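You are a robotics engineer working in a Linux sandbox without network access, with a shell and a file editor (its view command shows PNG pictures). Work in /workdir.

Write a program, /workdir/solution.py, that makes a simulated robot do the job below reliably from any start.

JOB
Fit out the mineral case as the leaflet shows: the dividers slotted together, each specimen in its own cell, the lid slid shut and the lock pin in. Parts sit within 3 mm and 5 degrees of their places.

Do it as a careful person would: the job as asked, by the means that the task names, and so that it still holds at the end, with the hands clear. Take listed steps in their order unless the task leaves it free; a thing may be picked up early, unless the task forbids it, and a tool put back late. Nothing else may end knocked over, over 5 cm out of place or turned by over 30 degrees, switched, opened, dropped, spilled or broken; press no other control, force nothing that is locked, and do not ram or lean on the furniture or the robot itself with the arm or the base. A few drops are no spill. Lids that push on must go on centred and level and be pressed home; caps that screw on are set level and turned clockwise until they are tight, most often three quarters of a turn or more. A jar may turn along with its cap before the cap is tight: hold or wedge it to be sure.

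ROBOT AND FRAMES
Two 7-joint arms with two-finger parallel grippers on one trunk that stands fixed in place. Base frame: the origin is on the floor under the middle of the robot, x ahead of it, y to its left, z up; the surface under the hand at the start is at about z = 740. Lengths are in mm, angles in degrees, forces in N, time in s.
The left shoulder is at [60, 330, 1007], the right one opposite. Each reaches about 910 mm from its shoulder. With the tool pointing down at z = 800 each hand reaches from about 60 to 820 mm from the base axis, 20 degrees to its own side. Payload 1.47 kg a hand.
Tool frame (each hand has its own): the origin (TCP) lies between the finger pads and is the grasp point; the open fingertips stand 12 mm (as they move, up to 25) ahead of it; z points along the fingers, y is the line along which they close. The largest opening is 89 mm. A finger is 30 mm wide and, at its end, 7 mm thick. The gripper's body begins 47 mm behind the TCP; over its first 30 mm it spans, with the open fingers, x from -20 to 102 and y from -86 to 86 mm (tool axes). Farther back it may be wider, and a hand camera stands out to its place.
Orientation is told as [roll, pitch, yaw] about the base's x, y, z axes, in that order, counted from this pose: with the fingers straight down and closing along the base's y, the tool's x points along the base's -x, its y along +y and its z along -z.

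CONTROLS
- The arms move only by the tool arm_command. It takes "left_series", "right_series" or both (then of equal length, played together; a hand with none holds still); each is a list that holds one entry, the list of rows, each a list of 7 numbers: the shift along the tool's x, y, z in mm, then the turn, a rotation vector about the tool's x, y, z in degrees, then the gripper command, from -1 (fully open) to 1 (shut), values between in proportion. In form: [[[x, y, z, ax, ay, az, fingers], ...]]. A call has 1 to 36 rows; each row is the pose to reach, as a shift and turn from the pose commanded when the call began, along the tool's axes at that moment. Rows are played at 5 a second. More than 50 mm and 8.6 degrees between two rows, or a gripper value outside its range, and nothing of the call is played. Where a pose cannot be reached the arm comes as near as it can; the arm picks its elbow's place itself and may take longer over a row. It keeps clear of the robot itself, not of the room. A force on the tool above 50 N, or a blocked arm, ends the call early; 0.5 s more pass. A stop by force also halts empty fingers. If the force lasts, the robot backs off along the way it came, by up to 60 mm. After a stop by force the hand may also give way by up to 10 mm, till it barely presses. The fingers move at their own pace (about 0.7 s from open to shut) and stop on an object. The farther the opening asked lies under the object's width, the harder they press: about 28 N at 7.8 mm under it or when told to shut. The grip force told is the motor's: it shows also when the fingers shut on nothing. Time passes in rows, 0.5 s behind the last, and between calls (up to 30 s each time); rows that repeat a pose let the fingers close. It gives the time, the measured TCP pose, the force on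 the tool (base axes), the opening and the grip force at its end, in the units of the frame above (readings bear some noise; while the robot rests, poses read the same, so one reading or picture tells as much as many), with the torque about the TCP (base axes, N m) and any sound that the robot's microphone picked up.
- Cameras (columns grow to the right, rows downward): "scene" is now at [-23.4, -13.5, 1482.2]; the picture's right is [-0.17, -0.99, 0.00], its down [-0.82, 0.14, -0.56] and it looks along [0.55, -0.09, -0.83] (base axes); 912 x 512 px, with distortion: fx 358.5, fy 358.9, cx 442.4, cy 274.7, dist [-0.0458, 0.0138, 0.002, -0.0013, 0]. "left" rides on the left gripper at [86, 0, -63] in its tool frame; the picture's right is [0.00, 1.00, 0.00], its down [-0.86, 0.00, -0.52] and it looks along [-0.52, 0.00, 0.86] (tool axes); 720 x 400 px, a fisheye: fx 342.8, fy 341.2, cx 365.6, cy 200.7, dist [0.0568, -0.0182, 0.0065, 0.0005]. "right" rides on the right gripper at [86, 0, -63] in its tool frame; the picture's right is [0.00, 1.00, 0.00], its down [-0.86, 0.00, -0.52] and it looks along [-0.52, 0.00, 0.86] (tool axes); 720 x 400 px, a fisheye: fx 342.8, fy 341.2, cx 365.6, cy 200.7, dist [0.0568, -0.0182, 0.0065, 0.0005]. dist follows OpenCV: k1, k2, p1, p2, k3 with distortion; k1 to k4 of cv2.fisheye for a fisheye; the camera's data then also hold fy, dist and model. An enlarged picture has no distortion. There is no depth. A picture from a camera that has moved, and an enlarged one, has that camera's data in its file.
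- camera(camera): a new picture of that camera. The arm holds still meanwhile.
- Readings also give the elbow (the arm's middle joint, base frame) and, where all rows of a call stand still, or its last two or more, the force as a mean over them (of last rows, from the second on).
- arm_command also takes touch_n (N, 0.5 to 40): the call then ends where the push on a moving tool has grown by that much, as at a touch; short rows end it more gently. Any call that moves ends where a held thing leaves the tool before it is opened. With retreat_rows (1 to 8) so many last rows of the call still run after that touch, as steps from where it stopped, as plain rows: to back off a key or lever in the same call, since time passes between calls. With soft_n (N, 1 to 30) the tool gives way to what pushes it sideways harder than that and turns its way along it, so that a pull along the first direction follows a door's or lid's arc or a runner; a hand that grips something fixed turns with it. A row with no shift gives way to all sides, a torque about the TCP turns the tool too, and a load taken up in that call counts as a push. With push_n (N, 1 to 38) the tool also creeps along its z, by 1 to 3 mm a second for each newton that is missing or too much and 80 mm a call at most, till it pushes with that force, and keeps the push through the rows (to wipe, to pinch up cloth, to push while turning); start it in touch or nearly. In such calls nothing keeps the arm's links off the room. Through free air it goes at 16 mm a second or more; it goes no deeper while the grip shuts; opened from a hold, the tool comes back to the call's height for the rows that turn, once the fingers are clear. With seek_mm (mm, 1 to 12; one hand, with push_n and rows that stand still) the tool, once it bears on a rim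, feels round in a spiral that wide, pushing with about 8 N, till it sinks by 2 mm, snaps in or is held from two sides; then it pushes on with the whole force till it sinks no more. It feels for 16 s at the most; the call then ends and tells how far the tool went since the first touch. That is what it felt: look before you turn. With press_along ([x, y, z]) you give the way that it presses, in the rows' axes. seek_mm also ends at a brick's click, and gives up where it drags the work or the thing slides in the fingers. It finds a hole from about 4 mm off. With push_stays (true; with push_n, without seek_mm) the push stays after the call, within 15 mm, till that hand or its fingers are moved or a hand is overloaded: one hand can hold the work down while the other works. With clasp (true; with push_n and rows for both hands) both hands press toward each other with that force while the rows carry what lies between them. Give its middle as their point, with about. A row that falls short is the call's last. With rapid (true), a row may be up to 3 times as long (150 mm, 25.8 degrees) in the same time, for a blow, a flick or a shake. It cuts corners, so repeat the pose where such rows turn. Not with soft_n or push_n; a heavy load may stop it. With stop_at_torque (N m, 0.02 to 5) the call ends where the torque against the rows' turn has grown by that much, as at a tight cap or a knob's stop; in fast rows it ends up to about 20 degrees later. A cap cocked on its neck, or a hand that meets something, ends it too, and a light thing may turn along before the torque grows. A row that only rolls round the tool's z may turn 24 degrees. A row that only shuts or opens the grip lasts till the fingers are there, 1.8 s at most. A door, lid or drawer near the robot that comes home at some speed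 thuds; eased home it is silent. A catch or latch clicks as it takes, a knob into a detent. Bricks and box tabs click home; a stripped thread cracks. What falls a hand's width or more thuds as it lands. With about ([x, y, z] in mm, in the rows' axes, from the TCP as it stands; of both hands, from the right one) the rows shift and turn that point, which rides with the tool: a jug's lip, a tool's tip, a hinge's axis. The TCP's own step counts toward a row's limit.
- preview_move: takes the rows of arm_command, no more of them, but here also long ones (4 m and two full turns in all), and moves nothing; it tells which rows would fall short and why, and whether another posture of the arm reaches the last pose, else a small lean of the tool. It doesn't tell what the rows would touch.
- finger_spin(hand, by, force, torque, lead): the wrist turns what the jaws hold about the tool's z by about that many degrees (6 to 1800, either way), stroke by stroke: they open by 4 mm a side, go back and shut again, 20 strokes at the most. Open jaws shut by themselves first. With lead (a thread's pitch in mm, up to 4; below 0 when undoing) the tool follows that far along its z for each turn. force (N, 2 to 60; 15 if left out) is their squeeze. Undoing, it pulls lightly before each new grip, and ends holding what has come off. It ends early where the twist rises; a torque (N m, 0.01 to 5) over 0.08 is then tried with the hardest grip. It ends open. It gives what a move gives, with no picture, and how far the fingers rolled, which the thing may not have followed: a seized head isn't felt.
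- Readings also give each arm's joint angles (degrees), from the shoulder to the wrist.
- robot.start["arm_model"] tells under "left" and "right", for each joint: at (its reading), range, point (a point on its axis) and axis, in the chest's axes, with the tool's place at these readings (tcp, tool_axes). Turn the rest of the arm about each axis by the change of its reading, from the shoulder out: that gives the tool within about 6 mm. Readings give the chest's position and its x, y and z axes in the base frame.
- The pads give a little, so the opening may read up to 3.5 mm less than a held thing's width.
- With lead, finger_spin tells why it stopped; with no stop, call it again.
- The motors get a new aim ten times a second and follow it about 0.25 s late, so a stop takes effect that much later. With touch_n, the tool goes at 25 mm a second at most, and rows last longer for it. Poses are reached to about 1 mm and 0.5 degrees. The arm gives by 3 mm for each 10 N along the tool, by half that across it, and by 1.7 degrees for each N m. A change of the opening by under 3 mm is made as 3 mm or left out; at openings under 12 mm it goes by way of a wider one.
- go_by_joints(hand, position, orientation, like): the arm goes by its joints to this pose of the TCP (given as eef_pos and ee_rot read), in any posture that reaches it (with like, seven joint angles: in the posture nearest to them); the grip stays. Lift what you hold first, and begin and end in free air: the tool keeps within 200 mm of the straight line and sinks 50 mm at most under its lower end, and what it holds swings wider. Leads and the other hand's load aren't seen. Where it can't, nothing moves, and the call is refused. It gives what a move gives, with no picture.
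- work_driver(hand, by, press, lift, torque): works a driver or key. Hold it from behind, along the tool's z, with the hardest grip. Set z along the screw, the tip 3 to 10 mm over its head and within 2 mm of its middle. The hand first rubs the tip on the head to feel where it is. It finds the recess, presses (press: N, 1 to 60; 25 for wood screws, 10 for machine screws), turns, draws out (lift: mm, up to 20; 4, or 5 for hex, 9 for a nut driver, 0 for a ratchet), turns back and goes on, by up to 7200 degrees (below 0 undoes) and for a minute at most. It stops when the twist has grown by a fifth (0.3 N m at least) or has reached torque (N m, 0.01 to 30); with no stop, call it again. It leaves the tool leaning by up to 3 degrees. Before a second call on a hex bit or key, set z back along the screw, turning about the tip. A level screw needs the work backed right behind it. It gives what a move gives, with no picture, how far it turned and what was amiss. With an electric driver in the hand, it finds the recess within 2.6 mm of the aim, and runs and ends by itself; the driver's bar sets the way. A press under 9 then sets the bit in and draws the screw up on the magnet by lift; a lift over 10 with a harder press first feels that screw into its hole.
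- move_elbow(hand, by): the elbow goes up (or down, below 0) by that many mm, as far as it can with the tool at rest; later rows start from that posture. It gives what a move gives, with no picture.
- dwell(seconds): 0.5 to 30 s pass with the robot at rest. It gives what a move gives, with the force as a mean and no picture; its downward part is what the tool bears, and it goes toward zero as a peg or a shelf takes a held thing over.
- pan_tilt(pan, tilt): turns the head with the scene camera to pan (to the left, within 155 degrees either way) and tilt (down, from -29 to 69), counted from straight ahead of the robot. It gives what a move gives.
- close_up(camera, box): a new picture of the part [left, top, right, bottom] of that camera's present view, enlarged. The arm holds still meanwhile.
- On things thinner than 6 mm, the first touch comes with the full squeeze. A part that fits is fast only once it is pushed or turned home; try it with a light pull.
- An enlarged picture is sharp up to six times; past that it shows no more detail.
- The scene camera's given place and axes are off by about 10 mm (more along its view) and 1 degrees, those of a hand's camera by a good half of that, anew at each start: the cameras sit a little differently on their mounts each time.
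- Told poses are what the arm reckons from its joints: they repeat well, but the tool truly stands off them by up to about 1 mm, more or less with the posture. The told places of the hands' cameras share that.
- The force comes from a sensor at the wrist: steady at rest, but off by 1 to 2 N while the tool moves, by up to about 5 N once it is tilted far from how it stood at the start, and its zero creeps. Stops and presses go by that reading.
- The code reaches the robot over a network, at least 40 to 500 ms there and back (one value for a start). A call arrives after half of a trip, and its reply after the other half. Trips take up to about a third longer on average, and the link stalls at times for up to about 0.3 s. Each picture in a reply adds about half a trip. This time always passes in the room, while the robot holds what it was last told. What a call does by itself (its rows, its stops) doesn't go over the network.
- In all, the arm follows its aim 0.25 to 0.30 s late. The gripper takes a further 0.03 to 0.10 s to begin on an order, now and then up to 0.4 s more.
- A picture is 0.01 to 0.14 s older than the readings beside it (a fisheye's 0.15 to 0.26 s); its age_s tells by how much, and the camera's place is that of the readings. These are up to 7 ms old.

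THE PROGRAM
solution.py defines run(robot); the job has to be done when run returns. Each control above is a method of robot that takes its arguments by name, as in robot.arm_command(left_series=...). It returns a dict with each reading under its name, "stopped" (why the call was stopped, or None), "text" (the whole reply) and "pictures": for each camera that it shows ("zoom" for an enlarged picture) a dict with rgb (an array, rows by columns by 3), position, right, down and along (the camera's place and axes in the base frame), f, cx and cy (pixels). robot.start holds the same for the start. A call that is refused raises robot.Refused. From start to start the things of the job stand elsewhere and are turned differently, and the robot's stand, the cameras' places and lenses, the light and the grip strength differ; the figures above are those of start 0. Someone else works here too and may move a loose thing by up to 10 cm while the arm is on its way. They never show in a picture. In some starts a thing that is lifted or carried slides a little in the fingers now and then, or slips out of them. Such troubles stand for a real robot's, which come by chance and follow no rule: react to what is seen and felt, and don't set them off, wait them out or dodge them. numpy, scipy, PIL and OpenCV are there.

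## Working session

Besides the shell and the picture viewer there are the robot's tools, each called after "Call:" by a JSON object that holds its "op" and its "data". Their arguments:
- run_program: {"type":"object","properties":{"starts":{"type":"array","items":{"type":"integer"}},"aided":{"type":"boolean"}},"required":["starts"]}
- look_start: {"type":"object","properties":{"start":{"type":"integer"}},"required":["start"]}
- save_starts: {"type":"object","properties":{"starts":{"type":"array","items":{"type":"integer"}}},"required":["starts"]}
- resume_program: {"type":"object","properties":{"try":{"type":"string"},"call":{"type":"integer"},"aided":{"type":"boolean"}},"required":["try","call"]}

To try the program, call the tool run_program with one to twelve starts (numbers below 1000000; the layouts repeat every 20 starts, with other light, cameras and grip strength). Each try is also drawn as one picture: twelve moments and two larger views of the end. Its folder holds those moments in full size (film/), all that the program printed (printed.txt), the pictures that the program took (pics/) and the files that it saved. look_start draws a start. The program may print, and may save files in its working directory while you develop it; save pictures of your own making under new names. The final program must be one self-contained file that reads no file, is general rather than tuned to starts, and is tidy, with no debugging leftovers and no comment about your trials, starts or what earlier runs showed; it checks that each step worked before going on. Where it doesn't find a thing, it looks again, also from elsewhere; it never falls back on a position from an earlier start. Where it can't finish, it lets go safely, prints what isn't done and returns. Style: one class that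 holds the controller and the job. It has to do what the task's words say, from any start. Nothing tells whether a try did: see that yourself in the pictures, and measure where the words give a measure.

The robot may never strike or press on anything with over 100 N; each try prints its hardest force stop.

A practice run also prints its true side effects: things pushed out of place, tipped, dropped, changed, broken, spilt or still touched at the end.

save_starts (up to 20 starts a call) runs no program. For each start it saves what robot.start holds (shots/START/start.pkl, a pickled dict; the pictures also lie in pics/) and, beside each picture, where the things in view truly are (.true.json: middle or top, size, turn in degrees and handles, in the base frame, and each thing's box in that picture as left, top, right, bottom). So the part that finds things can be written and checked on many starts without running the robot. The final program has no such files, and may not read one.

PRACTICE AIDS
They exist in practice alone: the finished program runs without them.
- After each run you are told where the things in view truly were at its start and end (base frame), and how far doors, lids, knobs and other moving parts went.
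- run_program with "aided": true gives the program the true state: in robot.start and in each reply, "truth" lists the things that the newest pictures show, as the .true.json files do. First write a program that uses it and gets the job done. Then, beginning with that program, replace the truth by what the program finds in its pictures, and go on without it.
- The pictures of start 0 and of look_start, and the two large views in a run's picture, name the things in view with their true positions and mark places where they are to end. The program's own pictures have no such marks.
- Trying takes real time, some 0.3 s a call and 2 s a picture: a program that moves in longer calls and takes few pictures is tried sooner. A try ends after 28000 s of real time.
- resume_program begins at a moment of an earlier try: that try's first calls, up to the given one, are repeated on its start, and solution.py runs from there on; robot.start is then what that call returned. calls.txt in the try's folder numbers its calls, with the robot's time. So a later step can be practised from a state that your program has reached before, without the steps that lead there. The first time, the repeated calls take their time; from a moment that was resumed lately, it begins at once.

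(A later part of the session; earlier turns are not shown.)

Call:
{"op": "run_program", "data": {"starts": [0,1,2,3,4,5,6,7,8,9], "aided": true}}

```text
start 0: the program ran to its end; ended at 9 s after 12 calls; force stops 0; side effects: none; picture: runs/016_start0/film.png
truly, at the start (base frame, mm): mineral case middle [447.0, -127.0, 765.0], turned 6.0 degrees; short divider middle [332.0, -410.0, 757.0], turned -82.0 degrees; short divider middle [361.0, -406.0, 757.0], turned -82.0 degrees; short divider middle [391.0, -402.0, 757.0], turned -82.0 degrees; long divider middle [421.0, -398.0, 757.0], turned -82.0 degrees; long divider middle [451.0, -394.0, 757.0], turned -82.0 degrees; pyrite specimen middle [649.0, 204.0, 755.0], turned -4.0 degrees; malachite specimen middle [559.0, 361.0, 755.0], turned -85.0 degrees; quartz specimen middle [573.0, 261.0, 755.0], turned -38.0 degrees; garnet specimen middle [442.0, 343.0, 753.0], turned 145.0 degrees; lapis specimen middle [406.0, 166.0, 754.0], turned 2.0 degrees; calcite specimen middle [593.0, 66.0, 753.0], turned -76.0 degrees; obsidian specimen middle [356.0, 285.0, 755.0], turned 60.0 degrees; sulphur specimen middle [661.0, -119.0, 755.0], turned 163.0 degrees; amethyst specimen middle [481.0, 216.0, 755.0], turned -150.0 degrees; galena specimen middle [395.0, 81.0, 754.0], turned -110.0 degrees
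truly, at the end (base frame, mm): mineral case middle [447.0, -127.0, 765.0], turned 6.0 degrees; short divider middle [332.0, -410.0, 757.0], turned -82.0 degrees; short divider middle [361.0, -406.0, 757.0], turned -82.0 degrees; short divider middle [391.0, -402.0, 757.0], turned -82.0 degrees; long divider middle [421.0, -398.0, 757.0], turned -82.0 degrees; long divider middle [451.0, -394.0, 757.0], turned -82.0 degrees; pyrite specimen middle [649.0, 204.0, 755.0], turned -4.0 degrees; malachite specimen middle [559.0, 361.0, 755.0], turned -85.0 degrees; quartz specimen middle [573.0, 261.0, 755.0], turned -38.0 degrees; garnet specimen middle [442.0, 343.0, 753.0], turned 145.0 degrees; lapis specimen middle [406.0, 166.0, 754.0], turned 2.0 degrees; calcite specimen middle [593.0, 66.0, 753.0], turned -76.0 degrees; obsidian specimen middle [356.0, 285.0, 755.0], turned 60.0 degrees; sulphur specimen middle [661.0, -119.0, 755.0], turned 163.0 degrees; amethyst specimen middle [481.0, 216.0, 755.0], turned -150.0 degrees; galena specimen middle [395.0, 81.0, 754.0], turned -110.0 degrees

start 1: the program ran to its end; ended at 11 s after 12 calls; force stops 0; side effects: none; picture: runs/016_start1/film.png
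truly, at the start (base frame, mm): mineral case middle [599.0, -158.0, 765.0], turned -90.0 degrees; short divider middle [432.0, -458.0, 757.0], turned -98.0 degrees; short divider middle [462.0, -462.0, 757.0], turned -98.0 degrees; short divider middle [491.0, -466.0, 757.0], turned -98.0 degrees; long divider middle [521.0, -470.0, 757.0], turned -98.0 degrees; long divider middle [551.0, -474.0, 757.0], turned -98.0 degrees; pyrite specimen middle [580.0, 182.0, 755.0], turned 171.0 degrees; malachite specimen middle [455.0, -101.0, 755.0], turned 5.0 degrees; quartz specimen middle [615.0, 313.0, 755.0], turned -125.0 degrees; garnet specimen middle [774.0, -192.0, 753.0], turned -96.0 degrees; lapis specimen middle [777.0, -111.0, 754.0], turned 152.0 degrees; calcite specimen middle [673.0, 98.0, 753.0], turned -115.0 degrees; obsidian specimen middle [473.0, 194.0, 755.0], turned 81.0 degrees; sulphur specimen middle [433.0, -3.0, 755.0], turned -51.0 degrees; amethyst specimen middle [735.0, 324.0, 755.0], turned -173.0 degrees; galena specimen middle [750.0, 2.0, 754.0], turned -167.0 degrees
truly, at the end (base frame, mm): mineral case middle [599.0, -158.0, 765.0], turned -90.0 degrees; short divider middle [432.0, -458.0, 757.0], turned -98.0 degrees; short divider middle [462.0, -462.0, 757.0], turned -98.0 degrees; short divider middle [491.0, -466.0, 757.0], turned -98.0 degrees; long divider middle [521.0, -470.0, 757.0], turned -98.0 degrees; long divider middle [551.0, -474.0, 757.0], turned -98.0 degrees; pyrite specimen middle [580.0, 182.0, 755.0], turned 171.0 degrees; malachite specimen middle [455.0, -101.0, 755.0], turned 5.0 degrees; quartz specimen middle [615.0, 313.0, 755.0], turned -125.0 degrees; garnet specimen middle [774.0, -192.0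, 753.0], turned -96.0 degrees; lapis specimen middle [777.0, -111.0, 754.0], turned 152.0 degrees; calcite specimen middle [673.0, 98.0, 753.0], turned -115.0 degrees; obsidian specimen middle [473.0, 194.0, 755.0], turned 81.0 degrees; sulphur specimen middle [433.0, -3.0, 755.0], turned -51.0 degrees; amethyst specimen middle [735.0, 324.0, 755.0], turned -173.0 degrees; galena specimen middle [750.0, 2.0, 754.0], turned -167.0 degrees

start 2: the program ran to its end; ended at 8 s after 12 calls; force stops 0; side effects: none; picture: runs/016_start2/film.png
truly, at the start (base frame, mm): mineral case middle [574.0, -147.0, 765.0], turned -8.0 degrees; short divider middle [438.0, -431.0, 757.0], turned -88.0 degrees; short divider middle [468.0, -430.0, 757.0], turned -88.0 degrees; short divider middle [498.0, -429.0, 757.0], turned -88.0 degrees; long divider middle [528.0, -428.0, 757.0], turned -88.0 degrees; long divider middle [558.0, -427.0, 757.0], turned -88.0 degrees; pyrite specimen middle [599.0, 356.0, 755.0], turned 179.0 degrees; malachite specimen middle [592.0, 83.0, 755.0], turned -162.0 degrees; quartz specimen middle [638.0, 5.0, 755.0], turned -91.0 degrees; garnet specimen middle [423.0, 360.0, 753.0], turned 27.0 degrees; lapis specimen middle [611.0, 233.0, 754.0], turned -24.0 degrees; calcite specimen middle [635.0, 162.0, 753.0], turned -89.0 degrees; obsidian specimen middle [739.0, 335.0, 755.0], turned -160.0 degrees; sulphur specimen middle [691.0, 69.0, 755.0], turned -179.0 degrees; amethyst specimen middle [494.0, 126.0, 755.0], turned 95.0 degrees; galena specimen middle [509.0, 367.0, 754.0], turned 151.0 degrees
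truly, at the end (base frame, mm): mineral case middle [574.0, -147.0, 765.0], turned -8.0 degrees; short divider middle [438.0, -431.0, 757.0], turned -88.0 degrees; short divider middle [468.0, -430.0, 757.0], turned -88.0 degrees; short divider middle [498.0, -429.0, 757.0], turned -88.0 degrees; long divider middle [528.0, -428.0, 757.0], turned -88.0 degrees; long divider middle [558.0, -427.0, 757.0], turned -88.0 degrees; pyrite specimen middle [599.0, 356.0, 755.0], turned 179.0 degrees; malachite specimen middle [592.0, 83.0, 755.0], turned -162.0 degrees; quartz specimen middle [638.0, 5.0, 755.0], turned -91.0 degrees; garnet specimen middle [423.0, 360.0, 753.0], turned 27.0 degrees; lapis specimen middle [611.0, 233.0, 754.0], turned -24.0 degrees; calcite specimen middle [635.0, 162.0, 753.0], turned -89.0 degrees; obsidian specimen middle [739.0, 335.0, 755.0], turned -160.0 degrees; sulphur specimen middle [691.0, 69.0, 755.0], turned -179.0 degrees; amethyst specimen middle [494.0, 126.0, 755.0], turned 95.0 degrees; galena specimen middle [509.0, 367.0, 754.0], turned 151.0 degrees

start 3: the program ran to its end; ended at 11 s after 12 calls; force stops 0; side effects: none; picture: runs/016_start3/film.png
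truly, at the start (base frame, mm): mineral case middle [434.0, -239.0, 765.0], turned -85.0 degrees; short divider middle [286.0, -504.0, 757.0], turned -94.0 degrees; short divider middle [315.0, -506.0, 757.0], turned -94.0 degrees; short divider middle [345.0, -508.0, 757.0], turned -94.0 degrees; long divider middle [375.0, -510.0, 757.0], turned -94.0 degrees; long divider middle [405.0, -512.0, 757.0], turned -94.0 degrees; pyrite specimen middle [467.0, 301.0, 755.0], turned -165.0 degrees; malachite specimen middle [263.0, 127.0, 755.0], turned 16.0 degrees; quartz specimen middle [550.0, 30.0, 755.0], turned -98.0 degrees; garnet specimen middle [586.0, -355.0, 753.0], turned -75.0 degrees; lapis specimen middle [270.0, -162.0, 754.0], turned 93.0 degrees; calcite specimen middle [440.0, 2.0, 753.0], turned -67.0 degrees; obsidian specimen middle [357.0, 105.0, 755.0], turned -49.0 degrees; sulphur specimen middle [334.0, -50.0, 755.0], turned -81.0 degrees; amethyst specimen middle [264.0, 43.0, 755.0], turned -28.0 degrees; galena specimen middle [538.0, 211.0, 754.0], turned 28.0 degrees
truly, at the end (base frame, mm): mineral case middle [434.0, -239.0, 765.0], turned -85.0 degrees; short divider middle [286.0, -504.0, 757.0], turned -94.0 degrees; short divider middle [315.0, -506.0, 757.0], turned -94.0 degrees; short divider middle [345.0, -508.0, 757.0], turned -94.0 degrees; long divider middle [375.0, -510.0, 757.0], turned -94.0 degrees; long divider middle [405.0, -512.0, 757.0], turned -94.0 degrees; pyrite specimen middle [467.0, 301.0, 755.0], turned -165.0 degrees; malachite specimen middle [263.0, 127.0, 755.0], turned 16.0 degrees; quartz specimen middle [550.0, 30.0, 755.0], turned -98.0 degrees; garnet specimen middle [586.0, -355.0, 753.0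], turned -75.0 degrees; lapis specimen middle [270.0, -162.0, 754.0], turned 93.0 degrees; calcite specimen middle [440.0, 2.0, 753.0], turned -67.0 degrees; obsidian specimen middle [357.0, 105.0, 755.0], turned -49.0 degrees; sulphur specimen middle [334.0, -50.0, 755.0], turned -81.0 degrees; amethyst specimen middle [264.0, 43.0, 755.0], turned -28.0 degrees; galena specimen middle [538.0, 211.0, 754.0], turned 28.0 degrees

start 4: the program ran to its end; ended at 10 s after 12 calls; force stops 0; side effects: none; picture: runs/016_start4/film.png
truly, at the start (base frame, mm): mineral case middle [403.0, -202.0, 765.0], turned -102.0 degrees; short divider middle [287.0, -451.0, 757.0], turned -101.0 degrees; short divider middle [317.0, -457.0, 757.0], turned -101.0 degrees; short divider middle [346.0, -462.0, 757.0], turned -101.0 degrees; long divider middle [376.0, -468.0, 757.0], turned -101.0 degrees; long divider middle [405.0, -474.0, 757.0], turned -101.0 degrees; pyrite specimen middle [355.0, 186.0, 755.0], turned -115.0 degrees; malachite specimen middle [311.0, 100.0, 755.0], turned -85.0 degrees; quartz specimen middle [321.0, 305.0, 755.0], turned -127.0 degrees; garnet specimen middle [435.0, 132.0, 753.0], turned 81.0 degrees; lapis specimen middle [418.0, -19.0, 754.0], turned -15.0 degrees; calcite specimen middle [516.0, 74.0, 753.0], turned -123.0 degrees; obsidian specimen middle [414.0, 317.0, 755.0], turned 68.0 degrees; sulphur specimen middle [609.0, 11.0, 755.0], turned -180.0 degrees; amethyst specimen middle [532.0, 218.0, 755.0], turned 49.0 degrees; galena specimen middle [634.0, -104.0, 754.0], turned -143.0 degrees
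truly, at the end (base frame, mm): mineral case middle [403.0, -202.0, 765.0], turned -102.0 degrees; short divider middle [287.0, -451.0, 757.0], turned -101.0 degrees; short divider middle [317.0, -457.0, 757.0], turned -101.0 degrees; short divider middle [346.0, -462.0, 757.0], turned -101.0 degrees; long divider middle [376.0, -468.0, 757.0], turned -101.0 degrees; long divider middle [405.0, -474.0, 757.0], turned -101.0 degrees; pyrite specimen middle [355.0, 186.0, 755.0], turned -115.0 degrees; malachite specimen middle [311.0, 100.0, 755.0], turned -85.0 degrees; quartz specimen middle [321.0, 305.0, 755.0], turned -127.0 degrees; garnet specimen middle [435.0, 132.0, 753.0], turned 81.0 degrees; lapis specimen middle [418.0, -19.0, 754.0], turned -15.0 degrees; calcite specimen middle [516.0, 74.0, 753.0], turned -123.0 degrees; obsidian specimen middle [414.0, 317.0, 755.0], turned 68.0 degrees; sulphur specimen middle [609.0, 11.0, 755.0], turned -180.0 degrees; amethyst specimen middle [532.0, 218.0, 755.0], turned 49.0 degrees; galena specimen middle [634.0, -104.0, 754.0], turned -143.0 degrees

start 5: the program ran to its end; ended at 15 s after 12 calls; force stops 0; side effects: none; picture: runs/016_start5/film.png
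truly, at the start (base frame, mm): mineral case middle [495.0, -158.0, 765.0], turned -90.0 degrees; short divider middle [340.0, -445.0, 757.0], turned -90.0 degrees; short divider middle [370.0, -445.0, 757.0], turned -90.0 degrees; short divider middle [400.0, -445.0, 757.0], turned -90.0 degrees; long divider middle [430.0, -445.0, 757.0], turned -90.0 degrees; long divider middle [460.0, -445.0, 757.0], turned -90.0 degrees; pyrite specimen middle [460.0, 305.0, 755.0], turned -23.0 degrees; malachite specimen middle [637.0, 327.0, 755.0], turned 160.0 degrees; quartz specimen middle [585.0, 217.0, 755.0], turned -55.0 degrees; garnet specimen middle [339.0, -52.0, 753.0], turned -101.0 degrees; lapis specimen middle [504.0, 65.0, 754.0], turned -87.0 degrees; calcite specimen middle [582.0, 128.0, 753.0], turned -125.0 degrees; obsidian specimen middle [363.0, 296.0, 755.0], turned 169.0 degrees; sulphur specimen middle [343.0, 95.0, 755.0], turned -174.0 degrees; amethyst specimen middle [470.0, 224.0, 755.0], turned -56.0 degrees; galena specimen middle [632.0, -140.0, 754.0], turned 172.0 degrees
truly, at the end (base frame, mm): mineral case middle [495.0, -158.0, 765.0], turned -90.0 degrees; short divider middle [340.0, -445.0, 757.0], turned -90.0 degrees; short divider middle [370.0, -445.0, 757.0], turned -90.0 degrees; short divider middle [400.0, -445.0, 757.0], turned -90.0 degrees; long divider middle [430.0, -445.0, 757.0], turned -90.0 degrees; long divider middle [460.0, -445.0, 757.0], turned -90.0 degrees; pyrite specimen middle [460.0, 305.0, 755.0], turned -23.0 degrees; malachite specimen middle [637.0, 327.0, 755.0], turned 160.0 degrees; quartz specimen middle [585.0, 217.0, 755.0], turned -55.0 degrees; garnet specimen middle [339.0, -52.0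, 753.0], turned -101.0 degrees; lapis specimen middle [504.0, 65.0, 754.0], turned -87.0 degrees; calcite specimen middle [582.0, 128.0, 753.0], turned -125.0 degrees; obsidian specimen middle [363.0, 296.0, 755.0], turned 169.0 degrees; sulphur specimen middle [343.0, 95.0, 755.0], turned -174.0 degrees; amethyst specimen middle [470.0, 224.0, 755.0], turned -56.0 degrees; galena specimen middle [632.0, -140.0, 754.0], turned 172.0 degrees

start 6: the program ran to its end; ended at 11 s after 12 calls; force stops 0; side effects: none; picture: runs/016_start6/film.png
truly, at the start (base frame, mm): mineral case middle [503.0, -223.0, 765.0], turned -90.0 degrees; short divider middle [314.0, -504.0, 757.0], turned -85.0 degrees; short divider middle [343.0, -501.0, 757.0], turned -85.0 degrees; short divider middle [373.0, -499.0, 757.0], turned -85.0 degrees; long divider middle [403.0, -496.0, 757.0], turned -85.0 degrees; long divider middle [433.0, -493.0, 757.0], turned -85.0 degrees; pyrite specimen middle [501.0, 234.0, 755.0], turned -89.0 degrees; malachite specimen middle [377.0, 268.0, 755.0], turned -37.0 degrees; quartz specimen middle [451.0, 122.0, 755.0], turned -41.0 degrees; garnet specimen middle [435.0, -15.0, 753.0], turned -14.0 degrees; lapis specimen middle [336.0, -200.0, 754.0], turned -166.0 degrees; calcite specimen middle [519.0, 13.0, 753.0], turned -86.0 degrees; obsidian specimen middle [353.0, 109.0, 755.0], turned 149.0 degrees; sulphur specimen middle [347.0, -128.0, 755.0], turned 179.0 degrees; amethyst specimen middle [616.0, -38.0, 755.0], turned -28.0 degrees; galena specimen middle [588.0, 164.0, 754.0], turned -114.0 degrees
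truly, at the end (base frame, mm): mineral case middle [503.0, -223.0, 765.0], turned -90.0 degrees; short divider middle [314.0, -504.0, 757.0], turned -85.0 degrees; short divider middle [343.0, -501.0, 757.0], turned -85.0 degrees; short divider middle [373.0, -499.0, 757.0], turned -85.0 degrees; long divider middle [403.0, -496.0, 757.0], turned -85.0 degrees; long divider middle [433.0, -493.0, 757.0], turned -85.0 degrees; pyrite specimen middle [501.0, 234.0, 755.0], turned -89.0 degrees; malachite specimen middle [377.0, 268.0, 755.0], turned -37.0 degrees; quartz specimen middle [451.0, 122.0, 755.0], turned -41.0 degrees; garnet specimen middle [435.0, -15.0, 753.0], turned -14.0 degrees; lapis specimen middle [336.0, -200.0, 754.0], turned -166.0 degrees; calcite specimen middle [519.0, 13.0, 753.0], turned -86.0 degrees; obsidian specimen middle [353.0, 109.0, 755.0], turned 149.0 degrees; sulphur specimen middle [347.0, -128.0, 755.0], turned 179.0 degrees; amethyst specimen middle [616.0, -38.0, 755.0], turned -28.0 degrees; galena specimen middle [588.0, 164.0, 754.0], turned -114.0 degrees

start 7: the program ran to its end; ended at 13 s after 12 calls; force stops 0; side effects: none; picture: runs/016_start7/film.png
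truly, at the start (base frame, mm): mineral case middle [545.0, -262.0, 765.0], turned -27.0 degrees; short divider middle [394.0, -527.0, 757.0], turned -94.0 degrees; short divider middle [424.0, -530.0, 757.0], turned -94.0 degrees; short divider middle [454.0, -532.0, 757.0], turned -94.0 degrees; long divider middle [484.0, -534.0, 757.0], turned -94.0 degrees; long divider middle [514.0, -536.0, 757.0], turned -94.0 degrees; pyrite specimen middle [616.0, 162.0, 755.0], turned -6.0 degrees; malachite specimen middle [436.0, 286.0, 755.0], turned 89.0 degrees; quartz specimen middle [601.0, 85.0, 755.0], turned 129.0 degrees; garnet specimen middle [520.0, 278.0, 753.0], turned 59.0 degrees; lapis specimen middle [493.0, 22.0, 754.0], turned -28.0 degrees; calcite specimen middle [638.0, 3.0, 753.0], turned -68.0 degrees; obsidian specimen middle [375.0, 187.0, 755.0], turned 24.0 degrees; sulphur specimen middle [332.0, -205.0, 755.0], turned -8.0 degrees; amethyst specimen middle [469.0, 137.0, 755.0], turned 83.0 degrees; galena specimen middle [424.0, -56.0, 754.0], turned -103.0 degrees
truly, at the end (base frame, mm): mineral case middle [545.0, -262.0, 765.0], turned -27.0 degrees; short divider middle [394.0, -527.0, 757.0], turned -94.0 degrees; short divider middle [424.0, -530.0, 757.0], turned -94.0 degrees; short divider middle [454.0, -532.0, 757.0], turned -94.0 degrees; long divider middle [484.0, -534.0, 757.0], turned -94.0 degrees; long divider middle [514.0, -536.0, 757.0], turned -94.0 degrees; pyrite specimen middle [616.0, 162.0, 755.0], turned -6.0 degrees; malachite specimen middle [436.0, 286.0, 755.0], turned 89.0 degrees; quartz specimen middle [601.0, 85.0, 755.0], turned 129.0 degrees; garnet specimen middle [520.0, 278.0, 753.0],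 turned 59.0 degrees; lapis specimen middle [493.0, 22.0, 754.0], turned -28.0 degrees; calcite specimen middle [638.0, 3.0, 753.0], turned -68.0 degrees; obsidian specimen middle [375.0, 187.0, 755.0], turned 24.0 degrees; sulphur specimen middle [332.0, -205.0, 755.0], turned -8.0 degrees; amethyst specimen middle [469.0, 137.0, 755.0], turned 83.0 degrees; galena specimen middle [424.0, -56.0, 754.0], turned -103.0 degrees

start 8: the program ran to its end; ended at 9 s after 12 calls; force stops 0; side effects: none; picture: runs/016_start8/film.png
truly, at the start (base frame, mm): mineral case middle [536.0, -159.0, 765.0], turned -87.0 degrees; short divider middle [390.0, -427.0, 757.0], turned -103.0 degrees; short divider middle [419.0, -434.0, 757.0], turned -103.0 degrees; short divider middle [448.0, -441.0, 757.0], turned -103.0 degrees; long divider middle [477.0, -447.0, 757.0], turned -103.0 degrees; long divider middle [507.0, -454.0, 757.0], turned -103.0 degrees; pyrite specimen middle [427.0, 339.0, 755.0], turned 51.0 degrees; malachite specimen middle [670.0, 235.0, 755.0], turned -96.0 degrees; quartz specimen middle [656.0, 312.0, 755.0], turned 118.0 degrees; garnet specimen middle [696.0, -135.0, 753.0], turned -154.0 degrees; lapis specimen middle [389.0, -33.0, 754.0], turned 174.0 degrees; calcite specimen middle [675.0, 22.0, 753.0], turned -66.0 degrees; obsidian specimen middle [560.0, 83.0, 755.0], turned -103.0 degrees; sulphur specimen middle [393.0, 231.0, 755.0], turned -100.0 degrees; amethyst specimen middle [469.0, 130.0, 755.0], turned -30.0 degrees; galena specimen middle [491.0, 215.0, 754.0], turned -135.0 degrees
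truly, at the end (base frame, mm): mineral case middle [536.0, -159.0, 765.0], turned -87.0 degrees; short divider middle [390.0, -427.0, 757.0], turned -103.0 degrees; short divider middle [419.0, -434.0, 757.0], turned -103.0 degrees; short divider middle [448.0, -441.0, 757.0], turned -103.0 degrees; long divider middle [477.0, -447.0, 757.0], turned -103.0 degrees; long divider middle [507.0, -454.0, 757.0], turned -103.0 degrees; pyrite specimen middle [427.0, 339.0, 755.0], turned 51.0 degrees; malachite specimen middle [670.0, 235.0, 755.0], turned -96.0 degrees; quartz specimen middle [656.0, 312.0, 755.0], turned 118.0 degrees; garnet specimen middle [696.0, -135.0, 753.0], turned -154.0 degrees; lapis specimen middle [389.0, -33.0, 754.0], turned 174.0 degrees; calcite specimen middle [675.0, 22.0, 753.0], turned -66.0 degrees; obsidian specimen middle [560.0, 83.0, 755.0], turned -103.0 degrees; sulphur specimen middle [393.0, 231.0, 755.0], turned -100.0 degrees; amethyst specimen middle [469.0, 130.0, 755.0], turned -30.0 degrees; galena specimen middle [491.0, 215.0, 754.0], turned -135.0 degrees

start 9: the program ran to its end; ended at 10 s after 12 calls; force stops 0; side effects: none; picture: runs/016_start9/film.png
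truly, at the start (base frame, mm): mineral case middle [469.0, -219.0, 765.0], turned -90.0 degrees; short divider middle [264.0, -481.0, 757.0], turned -91.0 degrees; short divider middle [294.0, -481.0, 757.0], turned -91.0 degrees; short divider middle [324.0, -482.0, 757.0], turned -91.0 degrees; long divider middle [354.0, -483.0, 757.0], turned -91.0 degrees; long divider middle [384.0, -483.0, 757.0], turned -91.0 degrees; pyrite specimen middle [313.0, -40.0, 755.0], turned 166.0 degrees; malachite specimen middle [619.0, 146.0, 755.0], turned -45.0 degrees; quartz specimen middle [278.0, 44.0, 755.0], turned 107.0 degrees; garnet specimen middle [313.0, -181.0, 753.0], turned -137.0 degrees; lapis specimen middle [277.0, -296.0, 754.0], turned -73.0 degrees; calcite specimen middle [534.0, 96.0, 753.0], turned -57.0 degrees; obsidian specimen middle [421.0, -46.0, 755.0], turned 57.0 degrees; sulphur specimen middle [545.0, 315.0, 755.0], turned -4.0 degrees; amethyst specimen middle [629.0, 275.0, 755.0], turned 56.0 degrees; galena specimen middle [609.0, -140.0, 754.0], turned -175.0 degrees
truly, at the end (base frame, mm): mineral case middle [469.0, -219.0, 765.0], turned -90.0 degrees; short divider middle [264.0, -481.0, 757.0], turned -91.0 degrees; short divider middle [294.0, -481.0, 757.0], turned -91.0 degrees; short divider middle [324.0, -482.0, 757.0], turned -91.0 degrees; long divider middle [354.0, -483.0, 757.0], turned -91.0 degrees; long divider middle [384.0, -483.0, 757.0], turned -91.0 degrees; pyrite specimen middle [313.0, -40.0, 755.0], turned 166.0 degrees; malachite specimen middle [619.0, 146.0, 755.0], turned -45.0 degrees; quartz specimen middle [278.0, 44.0, 755.0], turned 107.0 degrees; garnet specimen middle [313.0, -181.0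, 753.0], turned -137.0 degrees; lapis specimen middle [277.0, -296.0, 754.0], turned -73.0 degrees; calcite specimen middle [534.0, 96.0, 753.0], turned -57.0 degrees; obsidian specimen middle [421.0, -46.0, 755.0], turned 57.0 degrees; sulphur specimen middle [545.0, 315.0, 755.0], turned -4.0 degrees; amethyst specimen middle [629.0, 275.0, 755.0], turned 56.0 degrees; galena specimen middle [609.0, -140.0, 754.0], turned -175.0 degrees
```

Call:
{"op": "run_program", "data": {"starts": [10,11,12,13,14,15,16,17,18,19], "aided": true}}

```text
start 10: the program ran to its end; ended at 12 s after 12 calls; force stops 0; side effects: none; picture: runs/017_start10/film.png
truly, at the start (base frame, mm): mineral case middle [697.0, -208.0, 765.0], turned 112.0 degrees; short divider middle [448.0, -505.0, 757.0], turned -104.0 degrees; short divider middle [477.0, -512.0, 757.0], turned -104.0 degrees; short divider middle [506.0, -519.0, 757.0], turned -104.0 degrees; long divider middle [535.0, -527.0, 757.0], turned -104.0 degrees; long divider middle [564.0, -534.0, 757.0], turned -104.0 degrees; pyrite specimen middle [509.0, 291.0, 755.0], turned -67.0 degrees; malachite specimen middle [741.0, 134.0, 755.0], turned 60.0 degrees; quartz specimen middle [412.0, 208.0, 755.0], turned 59.0 degrees; garnet specimen middle [426.0, -224.0, 753.0], turned -74.0 degrees; lapis specimen middle [499.0, 17.0, 754.0], turned -40.0 degrees; calcite specimen middle [727.0, 33.0, 753.0], turned -101.0 degrees; obsidian specimen middle [540.0, 124.0, 755.0], turned -93.0 degrees; sulphur specimen middle [702.0, 252.0, 755.0], turned -24.0 degrees; amethyst specimen middle [669.0, 158.0, 755.0], turned 87.0 degrees; galena specimen middle [518.0, -169.0, 754.0], turned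 90.0 degrees
truly, at the end (base frame, mm): mineral case middle [697.0, -208.0, 765.0], turned 112.0 degrees; short divider middle [448.0, -505.0, 757.0], turned -104.0 degrees; short divider middle [477.0, -512.0, 757.0], turned -104.0 degrees; short divider middle [506.0, -519.0, 757.0], turned -104.0 degrees; long divider middle [535.0, -527.0, 757.0], turned -104.0 degrees; long divider middle [564.0, -534.0, 757.0], turned -104.0 degrees; pyrite specimen middle [509.0, 291.0, 755.0], turned -67.0 degrees; malachite specimen middle [741.0, 134.0, 755.0], turned 60.0 degrees; quartz specimen middle [412.0, 208.0, 755.0], turned 59.0 degrees; garnet specimen middle [426.0, -224.0, 753.0], turned -74.0 degrees; lapis specimen middle [499.0, 17.0, 754.0], turned -40.0 degrees; calcite specimen middle [727.0, 33.0, 753.0], turned -101.0 degrees; obsidian specimen middle [540.0, 124.0, 755.0], turned -93.0 degrees; sulphur specimen middle [702.0, 252.0, 755.0], turned -24.0 degrees; amethyst specimen middle [669.0, 158.0, 755.0], turned 87.0 degrees; galena specimen middle [518.0, -169.0, 754.0], turned 90.0 degrees

start 11: the program ran to its end; ended at 13 s after 12 calls; force stops 0; side effects: none; picture: runs/017_start11/film.png
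truly, at the start (base frame, mm): mineral case middle [449.0, -150.0, 765.0], turned -87.0 degrees; short divider middle [290.0, -445.0, 757.0], turned -90.0 degrees; short divider middle [320.0, -445.0, 757.0], turned -90.0 degrees; short divider middle [350.0, -445.0, 757.0], turned -90.0 degrees; long divider middle [380.0, -445.0, 757.0], turned -90.0 degrees; long divider middle [410.0, -445.0, 757.0], turned -90.0 degrees; pyrite specimen middle [300.0, 372.0, 755.0], turned -5.0 degrees; malachite specimen middle [359.0, 191.0, 755.0], turned 64.0 degrees; quartz specimen middle [538.0, 179.0, 755.0], turned -62.0 degrees; garnet specimen middle [332.0, 75.0, 753.0], turned 101.0 degrees; lapis specimen middle [287.0, -50.0, 754.0], turned 15.0 degrees; calcite specimen middle [524.0, 88.0, 753.0], turned -101.0 degrees; obsidian specimen middle [443.0, 162.0, 755.0], turned -84.0 degrees; sulphur specimen middle [595.0, 257.0, 755.0], turned 169.0 degrees; amethyst specimen middle [513.0, 318.0, 755.0], turned -15.0 degrees; galena specimen middle [594.0, -14.0, 754.0], turned 5.0 degrees
truly, at the end (base frame, mm): mineral case middle [449.0, -150.0, 765.0], turned -87.0 degrees; short divider middle [290.0, -445.0, 757.0], turned -90.0 degrees; short divider middle [320.0, -445.0, 757.0], turned -90.0 degrees; short divider middle [350.0, -445.0, 757.0], turned -90.0 degrees; long divider middle [380.0, -445.0, 757.0], turned -90.0 degrees; long divider middle [410.0, -445.0, 757.0], turned -90.0 degrees; pyrite specimen middle [300.0, 372.0, 755.0], turned -5.0 degrees; malachite specimen middle [359.0, 191.0, 755.0], turned 64.0 degrees; quartz specimen middle [538.0, 179.0, 755.0], turned -62.0 degrees; garnet specimen middle [332.0, 75.0, 753.0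], turned 101.0 degrees; lapis specimen middle [287.0, -50.0, 754.0], turned 15.0 degrees; calcite specimen middle [524.0, 88.0, 753.0], turned -101.0 degrees; obsidian specimen middle [443.0, 162.0, 755.0], turned -84.0 degrees; sulphur specimen middle [595.0, 257.0, 755.0], turned 169.0 degrees; amethyst specimen middle [513.0, 318.0, 755.0], turned -15.0 degrees; galena specimen middle [594.0, -14.0, 754.0], turned 5.0 degrees

start 12: the program ran to its end; ended at 15 s after 12 calls; force stops 0; side effects: none; picture: runs/017_start12/film.png
truly, at the start (base frame, mm): mineral case middle [542.0, -240.0, 765.0], turned -177.0 degrees; short divider middle [322.0, -477.0, 757.0], turned -88.0 degrees; short divider middle [352.0, -476.0, 757.0], turned -88.0 degrees; short divider middle [382.0, -475.0, 757.0], turned -88.0 degrees; long divider middle [412.0, -474.0, 757.0], turned -88.0 degrees; long divider middle [442.0, -473.0, 757.0], turned -88.0 degrees; pyrite specimen middle [498.0, 58.0, 755.0], turned -71.0 degrees; malachite specimen middle [324.0, 130.0, 755.0], turned 50.0 degrees; quartz specimen middle [422.0, 38.0, 755.0], turned -101.0 degrees; garnet specimen middle [528.0, -100.0, 753.0], turned -8.0 degrees; lapis specimen middle [443.0, 235.0, 754.0], turned -60.0 degrees; calcite specimen middle [604.0, 24.0, 753.0], turned -109.0 degrees; obsidian specimen middle [321.0, 49.0, 755.0], turned 162.0 degrees; sulphur specimen middle [365.0, -119.0, 755.0], turned 178.0 degrees; amethyst specimen middle [457.0, 152.0, 755.0], turned -46.0 degrees; galena specimen middle [581.0, 166.0, 754.0], turned 161.0 degrees
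truly, at the end (base frame, mm): mineral case middle [542.0, -240.0, 765.0], turned -177.0 degrees; short divider middle [322.0, -477.0, 757.0], turned -88.0 degrees; short divider middle [352.0, -476.0, 757.0], turned -88.0 degrees; short divider middle [382.0, -475.0, 757.0], turned -88.0 degrees; long divider middle [412.0, -474.0, 757.0], turned -88.0 degrees; long divider middle [442.0, -473.0, 757.0], turned -88.0 degrees; pyrite specimen middle [498.0, 58.0, 755.0], turned -71.0 degrees; malachite specimen middle [324.0, 130.0, 755.0], turned 50.0 degrees; quartz specimen middle [422.0, 38.0, 755.0], turned -101.0 degrees; garnet specimen middle [528.0, -100.0, 753.0], turned -8.0 degrees; lapis specimen middle [443.0, 235.0, 754.0], turned -60.0 degrees; calcite specimen middle [604.0, 24.0, 753.0], turned -109.0 degrees; obsidian specimen middle [321.0, 49.0, 755.0], turned 162.0 degrees; sulphur specimen middle [365.0, -119.0, 755.0], turned 178.0 degrees; amethyst specimen middle [457.0, 152.0, 755.0], turned -46.0 degrees; galena specimen middle [581.0, 166.0, 754.0], turned 161.0 degrees

start 13: the program ran to its end; ended at 11 s after 12 calls; force stops 0; side effects: none; picture: runs/017_start13/film.png
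truly, at the start (base frame, mm): mineral case middle [599.0, -166.0, 765.0], turned 165.0 degrees; short divider middle [402.0, -444.0, 757.0], turned -89.0 degrees; short divider middle [432.0, -443.0, 757.0], turned -89.0 degrees; short divider middle [462.0, -442.0, 757.0], turned -89.0 degrees; long divider middle [492.0, -441.0, 757.0], turned -89.0 degrees; long divider middle [522.0, -441.0, 757.0], turned -89.0 degrees; pyrite specimen middle [712.0, 330.0, 755.0], turned 19.0 degrees; malachite specimen middle [415.0, 171.0, 755.0], turned 173.0 degrees; quartz specimen middle [532.0, 280.0, 755.0], turned -134.0 degrees; garnet specimen middle [818.0, -38.0, 753.0], turned -74.0 degrees; lapis specimen middle [434.0, 14.0, 754.0], turned -136.0 degrees; calcite specimen middle [571.0, 15.0, 753.0], turned -77.0 degrees; obsidian specimen middle [625.0, 364.0, 755.0], turned 99.0 degrees; sulphur specimen middle [481.0, 195.0, 755.0], turned -179.0 degrees; amethyst specimen middle [427.0, 351.0, 755.0], turned -80.0 degrees; galena specimen middle [528.0, 88.0, 754.0], turned 165.0 degrees
truly, at the end (base frame, mm): mineral case middle [599.0, -166.0, 765.0], turned 165.0 degrees; short divider middle [402.0, -444.0, 757.0], turned -89.0 degrees; short divider middle [432.0, -443.0, 757.0], turned -89.0 degrees; short divider middle [462.0, -442.0, 757.0], turned -89.0 degrees; long divider middle [492.0, -441.0, 757.0], turned -89.0 degrees; long divider middle [522.0, -441.0, 757.0], turned -89.0 degrees; pyrite specimen middle [712.0, 330.0, 755.0], turned 19.0 degrees; malachite specimen middle [415.0, 171.0, 755.0], turned 173.0 degrees; quartz specimen middle [532.0, 280.0, 755.0], turned -134.0 degrees; garnet specimen middle [818.0, -38.0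, 753.0], turned -74.0 degrees; lapis specimen middle [434.0, 14.0, 754.0], turned -136.0 degrees; calcite specimen middle [571.0, 15.0, 753.0], turned -77.0 degrees; obsidian specimen middle [625.0, 364.0, 755.0], turned 99.0 degrees; sulphur specimen middle [481.0, 195.0, 755.0], turned -179.0 degrees; amethyst specimen middle [427.0, 351.0, 755.0], turned -80.0 degrees; galena specimen middle [528.0, 88.0, 754.0], turned 165.0 degrees

start 14: the program ran to its end; ended at 12 s after 12 calls; force stops 0; side effects: none; picture: runs/017_start14/film.png
truly, at the start (base frame, mm): mineral case middle [591.0, -205.0, 765.0], turned -91.0 degrees; short divider middle [440.0, -461.0, 757.0], turned -91.0 degrees; short divider middle [470.0, -462.0, 757.0], turned -91.0 degrees; short divider middle [500.0, -462.0, 757.0], turned -91.0 degrees; long divider middle [530.0, -463.0, 757.0], turned -91.0 degrees; long divider middle [560.0, -464.0, 757.0], turned -91.0 degrees; pyrite specimen middle [615.0, 326.0, 755.0], turned -53.0 degrees; malachite specimen middle [568.0, 102.0, 755.0], turned 94.0 degrees; quartz specimen middle [530.0, 278.0, 755.0], turned -147.0 degrees; garnet specimen middle [634.0, -11.0, 753.0], turned -92.0 degrees; lapis specimen middle [460.0, 19.0, 754.0], turned -44.0 degrees; calcite specimen middle [671.0, 81.0, 753.0], turned -58.0 degrees; obsidian specimen middle [523.0, 196.0, 755.0], turned -70.0 degrees; sulphur specimen middle [436.0, -92.0, 755.0], turned 83.0 degrees; amethyst specimen middle [743.0, -22.0, 755.0], turned -36.0 degrees; galena specimen middle [741.0, -245.0, 754.0], turned -43.0 degrees
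truly, at the end (base frame, mm): mineral case middle [591.0, -205.0, 765.0], turned -91.0 degrees; short divider middle [440.0, -461.0, 757.0], turned -91.0 degrees; short divider middle [470.0, -462.0, 757.0], turned -91.0 degrees; short divider middle [500.0, -462.0, 757.0], turned -91.0 degrees; long divider middle [530.0, -463.0, 757.0], turned -91.0 degrees; long divider middle [560.0, -464.0, 757.0], turned -91.0 degrees; pyrite specimen middle [615.0, 326.0, 755.0], turned -53.0 degrees; malachite specimen middle [568.0, 102.0, 755.0], turned 94.0 degrees; quartz specimen middle [530.0, 278.0, 755.0], turned -147.0 degrees; garnet specimen middle [634.0, -11.0, 753.0], turned -92.0 degrees; lapis specimen middle [460.0, 19.0, 754.0], turned -44.0 degrees; calcite specimen middle [671.0, 81.0, 753.0], turned -58.0 degrees; obsidian specimen middle [523.0, 196.0, 755.0], turned -70.0 degrees; sulphur specimen middle [436.0, -92.0, 755.0], turned 83.0 degrees; amethyst specimen middle [743.0, -22.0, 755.0], turned -36.0 degrees; galena specimen middle [741.0, -245.0, 754.0], turned -43.0 degrees

start 15: the program ran to its end; ended at 14 s after 12 calls; force stops 0; side effects: none; picture: runs/017_start15/film.png
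truly, at the start (base frame, mm): mineral case middle [455.0, -66.0, 765.0], turned -88.0 degrees; short divider middle [272.0, -388.0, 757.0], turned -92.0 degrees; short divider middle [302.0, -390.0, 757.0], turned -92.0 degrees; short divider middle [332.0, -391.0, 757.0], turned -92.0 degrees; long divider middle [362.0, -392.0, 757.0], turned -92.0 degrees; long divider middle [392.0, -393.0, 757.0], turned -92.0 degrees; pyrite specimen middle [413.0, 415.0, 755.0], turned -106.0 degrees; malachite specimen middle [614.0, 368.0, 755.0], turned -28.0 degrees; quartz specimen middle [454.0, 129.0, 755.0], turned -50.0 degrees; garnet specimen middle [287.0, -165.0, 753.0], turned -168.0 degrees; lapis specimen middle [612.0, 14.0, 754.0], turned 5.0 degrees; calcite specimen middle [540.0, 138.0, 753.0], turned -127.0 degrees; obsidian specimen middle [351.0, 141.0, 755.0], turned 64.0 degrees; sulphur specimen middle [261.0, 137.0, 755.0], turned 117.0 degrees; amethyst specimen middle [498.0, 381.0, 755.0], turned -38.0 degrees; galena specimen middle [353.0, 251.0, 754.0], turned -153.0 degrees
truly, at the end (base frame, mm): mineral case middle [455.0, -66.0, 765.0], turned -88.0 degrees; short divider middle [272.0, -388.0, 757.0], turned -92.0 degrees; short divider middle [302.0, -390.0, 757.0], turned -92.0 degrees; short divider middle [332.0, -391.0, 757.0], turned -92.0 degrees; long divider middle [362.0, -392.0, 757.0], turned -92.0 degrees; long divider middle [392.0, -393.0, 757.0], turned -92.0 degrees; pyrite specimen middle [413.0, 415.0, 755.0], turned -106.0 degrees; malachite specimen middle [614.0, 368.0, 755.0], turned -28.0 degrees; quartz specimen middle [454.0, 129.0, 755.0], turned -50.0 degrees; garnet specimen middle [287.0, -165.0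, 753.0], turned -168.0 degrees; lapis specimen middle [612.0, 14.0, 754.0], turned 5.0 degrees; calcite specimen middle [540.0, 138.0, 753.0], turned -127.0 degrees; obsidian specimen middle [351.0, 141.0, 755.0], turned 64.0 degrees; sulphur specimen middle [261.0, 137.0, 755.0], turned 117.0 degrees; amethyst specimen middle [498.0, 381.0, 755.0], turned -38.0 degrees; galena specimen middle [353.0, 251.0, 754.0], turned -153.0 degrees

start 16: the program ran to its end; ended at 10 s after 12 calls; force stops 0; side effects: none; picture: runs/017_start16/film.png
truly, at the start (base frame, mm): mineral case middle [544.0, -114.0, 765.0], turned -179.0 degrees; short divider middle [429.0, -333.0, 757.0], turned -91.0 degrees; short divider middle [459.0, -334.0, 757.0], turned -91.0 degrees; short divider middle [489.0, -334.0, 757.0], turned -91.0 degrees; long divider middle [519.0, -335.0, 757.0], turned -91.0 degrees; long divider middle [549.0, -335.0, 757.0], turned -91.0 degrees; pyrite specimen middle [455.0, 482.0, 755.0], turned -43.0 degrees; malachite specimen middle [725.0, -35.0, 755.0], turned -27.0 degrees; quartz specimen middle [661.0, 374.0, 755.0], turned 156.0 degrees; garnet specimen middle [741.0, 375.0, 753.0], turned -128.0 degrees; lapis specimen middle [484.0, 392.0, 754.0], turned -37.0 degrees; calcite specimen middle [712.0, 197.0, 753.0], turned -62.0 degrees; obsidian specimen middle [636.0, 133.0, 755.0], turned -180.0 degrees; sulphur specimen middle [509.0, 164.0, 755.0], turned -46.0 degrees; amethyst specimen middle [746.0, 462.0, 755.0], turned -44.0 degrees; galena specimen middle [469.0, 292.0, 754.0], turned -140.0 degrees
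truly, at the end (base frame, mm): mineral case middle [544.0, -114.0, 765.0], turned -179.0 degrees; short divider middle [429.0, -333.0, 757.0], turned -91.0 degrees; short divider middle [459.0, -334.0, 757.0], turned -91.0 degrees; short divider middle [489.0, -334.0, 757.0], turned -91.0 degrees; long divider middle [519.0, -335.0, 757.0], turned -91.0 degrees; long divider middle [549.0, -335.0, 757.0], turned -91.0 degrees; pyrite specimen middle [455.0, 482.0, 755.0], turned -43.0 degrees; malachite specimen middle [725.0, -35.0, 755.0], turned -27.0 degrees; quartz specimen middle [661.0, 374.0, 755.0], turned 156.0 degrees; garnet specimen middle [741.0, 375.0, 753.0], turned -128.0 degrees; lapis specimen middle [484.0, 392.0, 754.0], turned -37.0 degrees; calcite specimen middle [712.0, 197.0, 753.0], turned -62.0 degrees; obsidian specimen middle [636.0, 133.0, 755.0], turned -180.0 degrees; sulphur specimen middle [509.0, 164.0, 755.0], turned -46.0 degrees; amethyst specimen middle [746.0, 462.0, 755.0], turned -44.0 degrees; galena specimen middle [469.0, 292.0, 754.0], turned -140.0 degrees

start 17: the program ran to its end; ended at 13 s after 12 calls; force stops 0; side effects: none; picture: runs/017_start17/film.png
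truly, at the start (base frame, mm): mineral case middle [493.0, -201.0, 765.0], turned -95.0 degrees; short divider middle [326.0, -496.0, 757.0], turned -87.0 degrees; short divider middle [356.0, -494.0, 757.0], turned -87.0 degrees; short divider middle [386.0, -492.0, 757.0], turned -87.0 degrees; long divider middle [416.0, -491.0, 757.0], turned -87.0 degrees; long divider middle [446.0, -489.0, 757.0], turned -87.0 degrees; pyrite specimen middle [563.0, 322.0, 755.0], turned 120.0 degrees; malachite specimen middle [350.0, -18.0, 755.0], turned 135.0 degrees; quartz specimen middle [548.0, 127.0, 755.0], turned -64.0 degrees; garnet specimen middle [448.0, 6.0, 753.0], turned 157.0 degrees; lapis specimen middle [367.0, 216.0, 754.0], turned -133.0 degrees; calcite specimen middle [569.0, 48.0, 753.0], turned -86.0 degrees; obsidian specimen middle [472.0, 280.0, 755.0], turned -110.0 degrees; sulphur specimen middle [670.0, 118.0, 755.0], turned -155.0 degrees; amethyst specimen middle [647.0, -182.0, 755.0], turned 76.0 degrees; galena specimen middle [431.0, 90.0, 754.0], turned -145.0 degrees
truly, at the end (base frame, mm): mineral case middle [493.0, -201.0, 765.0], turned -95.0 degrees; short divider middle [326.0, -496.0, 757.0], turned -87.0 degrees; short divider middle [356.0, -494.0, 757.0], turned -87.0 degrees; short divider middle [386.0, -492.0, 757.0], turned -87.0 degrees; long divider middle [416.0, -491.0, 757.0], turned -87.0 degrees; long divider middle [446.0, -489.0, 757.0], turned -87.0 degrees; pyrite specimen middle [563.0, 322.0, 755.0], turned 120.0 degrees; malachite specimen middle [350.0, -18.0, 755.0], turned 135.0 degrees; quartz specimen middle [548.0, 127.0, 755.0], turned -64.0 degrees; garnet specimen middle [448.0, 6.0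, 753.0], turned 157.0 degrees; lapis specimen middle [367.0, 216.0, 754.0], turned -133.0 degrees; calcite specimen middle [569.0, 48.0, 753.0], turned -86.0 degrees; obsidian specimen middle [472.0, 280.0, 755.0], turned -110.0 degrees; sulphur specimen middle [670.0, 118.0, 755.0], turned -155.0 degrees; amethyst specimen middle [647.0, -182.0, 755.0], turned 76.0 degrees; galena specimen middle [431.0, 90.0, 754.0], turned -145.0 degrees

start 18: the program ran to its end; ended at 9 s after 12 calls; force stops 0; side effects: none; picture: runs/017_start18/film.png
truly, at the start (base frame, mm): mineral case middle [529.0, -209.0, 765.0], turned -85.0 degrees; short divider middle [352.0, -523.0, 757.0], turned -88.0 degrees; short divider middle [382.0, -522.0, 757.0], turned -88.0 degrees; short divider middle [412.0, -521.0, 757.0], turned -88.0 degrees; long divider middle [442.0, -520.0, 757.0], turned -88.0 degrees; long divider middle [472.0, -519.0, 757.0], turned -88.0 degrees; pyrite specimen middle [625.0, 301.0, 755.0], turned -36.0 degrees; malachite specimen middle [322.0, 86.0, 755.0], turned 161.0 degrees; quartz specimen middle [404.0, 152.0, 755.0], turned 79.0 degrees; garnet specimen middle [334.0, -292.0, 753.0], turned 126.0 degrees; lapis specimen middle [374.0, -207.0, 754.0], turned -123.0 degrees; calcite specimen middle [474.0, 79.0, 753.0], turned -105.0 degrees; obsidian specimen middle [472.0, 301.0, 755.0], turned -13.0 degrees; sulphur specimen middle [587.0, -29.0, 755.0], turned 107.0 degrees; amethyst specimen middle [491.0, -8.0, 755.0], turned -111.0 degrees; galena specimen middle [479.0, 219.0, 754.0], turned 28.0 degrees
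truly, at the end (base frame, mm): mineral case middle [529.0, -209.0, 765.0], turned -85.0 degrees; short divider middle [352.0, -523.0, 757.0], turned -88.0 degrees; short divider middle [382.0, -522.0, 757.0], turned -88.0 degrees; short divider middle [412.0, -521.0, 757.0], turned -88.0 degrees; long divider middle [442.0, -520.0, 757.0], turned -88.0 degrees; long divider middle [472.0, -519.0, 757.0], turned -88.0 degrees; pyrite specimen middle [625.0, 301.0, 755.0], turned -36.0 degrees; malachite specimen middle [322.0, 86.0, 755.0], turned 161.0 degrees; quartz specimen middle [404.0, 152.0, 755.0], turned 79.0 degrees; garnet specimen middle [334.0, -292.0, 753.0], turned 126.0 degrees; lapis specimen middle [374.0, -207.0, 754.0], turned -123.0 degrees; calcite specimen middle [474.0, 79.0, 753.0], turned -105.0 degrees; obsidian specimen middle [472.0, 301.0, 755.0], turned -13.0 degrees; sulphur specimen middle [587.0, -29.0, 755.0], turned 107.0 degrees; amethyst specimen middle [491.0, -8.0, 755.0], turned -111.0 degrees; galena specimen middle [479.0, 219.0, 754.0], turned 28.0 degrees

start 19: the program ran to its end; ended at 10 s after 12 calls; force stops 0; side effects: none; picture: runs/017_start19/film.png
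truly, at the start (base frame, mm): mineral case middle [364.0, -158.0, 765.0], turned -179.0 degrees; short divider middle [291.0, -377.0, 757.0], turned -92.0 degrees; short divider middle [321.0, -378.0, 757.0], turned -92.0 degrees; short divider middle [351.0, -379.0, 757.0], turned -92.0 degrees; long divider middle [381.0, -380.0, 757.0], turned -92.0 degrees; long divider middle [411.0, -381.0, 757.0], turned -92.0 degrees; pyrite specimen middle [465.0, 319.0, 755.0], turned -101.0 degrees; malachite specimen middle [442.0, 232.0, 755.0], turned 40.0 degrees; quartz specimen middle [320.0, 224.0, 755.0], turned -126.0 degrees; garnet specimen middle [518.0, -3.0, 753.0], turned -108.0 degrees; lapis specimen middle [615.0, -9.0, 754.0], turned 78.0 degrees; calcite specimen middle [420.0, 48.0, 753.0], turned -114.0 degrees; obsidian specimen middle [371.0, 415.0, 755.0], turned 64.0 degrees; sulphur specimen middle [345.0, 133.0, 755.0], turned 107.0 degrees; amethyst specimen middle [570.0, 341.0, 755.0], turned -147.0 degrees; galena specimen middle [336.0, 17.0, 754.0], turned 51.0 degrees
truly, at the end (base frame, mm): mineral case middle [364.0, -158.0, 765.0], turned -179.0 degrees; short divider middle [291.0, -377.0, 757.0], turned -92.0 degrees; short divider middle [321.0, -378.0, 757.0], turned -92.0 degrees; short divider middle [351.0, -379.0, 757.0], turned -92.0 degrees; long divider middle [381.0, -380.0, 757.0], turned -92.0 degrees; long divider middle [411.0, -381.0, 757.0], turned -92.0 degrees; pyrite specimen middle [465.0, 319.0, 755.0], turned -101.0 degrees; malachite specimen middle [442.0, 232.0, 755.0], turned 40.0 degrees; quartz specimen middle [320.0, 224.0, 755.0], turned -126.0 degrees; garnet specimen middle [518.0, -3.0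, 753.0], turned -108.0 degrees; lapis specimen middle [615.0, -9.0, 754.0], turned 78.0 degrees; calcite specimen middle [420.0, 48.0, 753.0], turned -114.0 degrees; obsidian specimen middle [371.0, 415.0, 755.0], turned 64.0 degrees; sulphur specimen middle [345.0, 133.0, 755.0], turned 107.0 degrees; amethyst specimen middle [570.0, 341.0, 755.0], turned -147.0 degrees; galena specimen middle [336.0, 17.0, 754.0], turned 51.0 degrees
```

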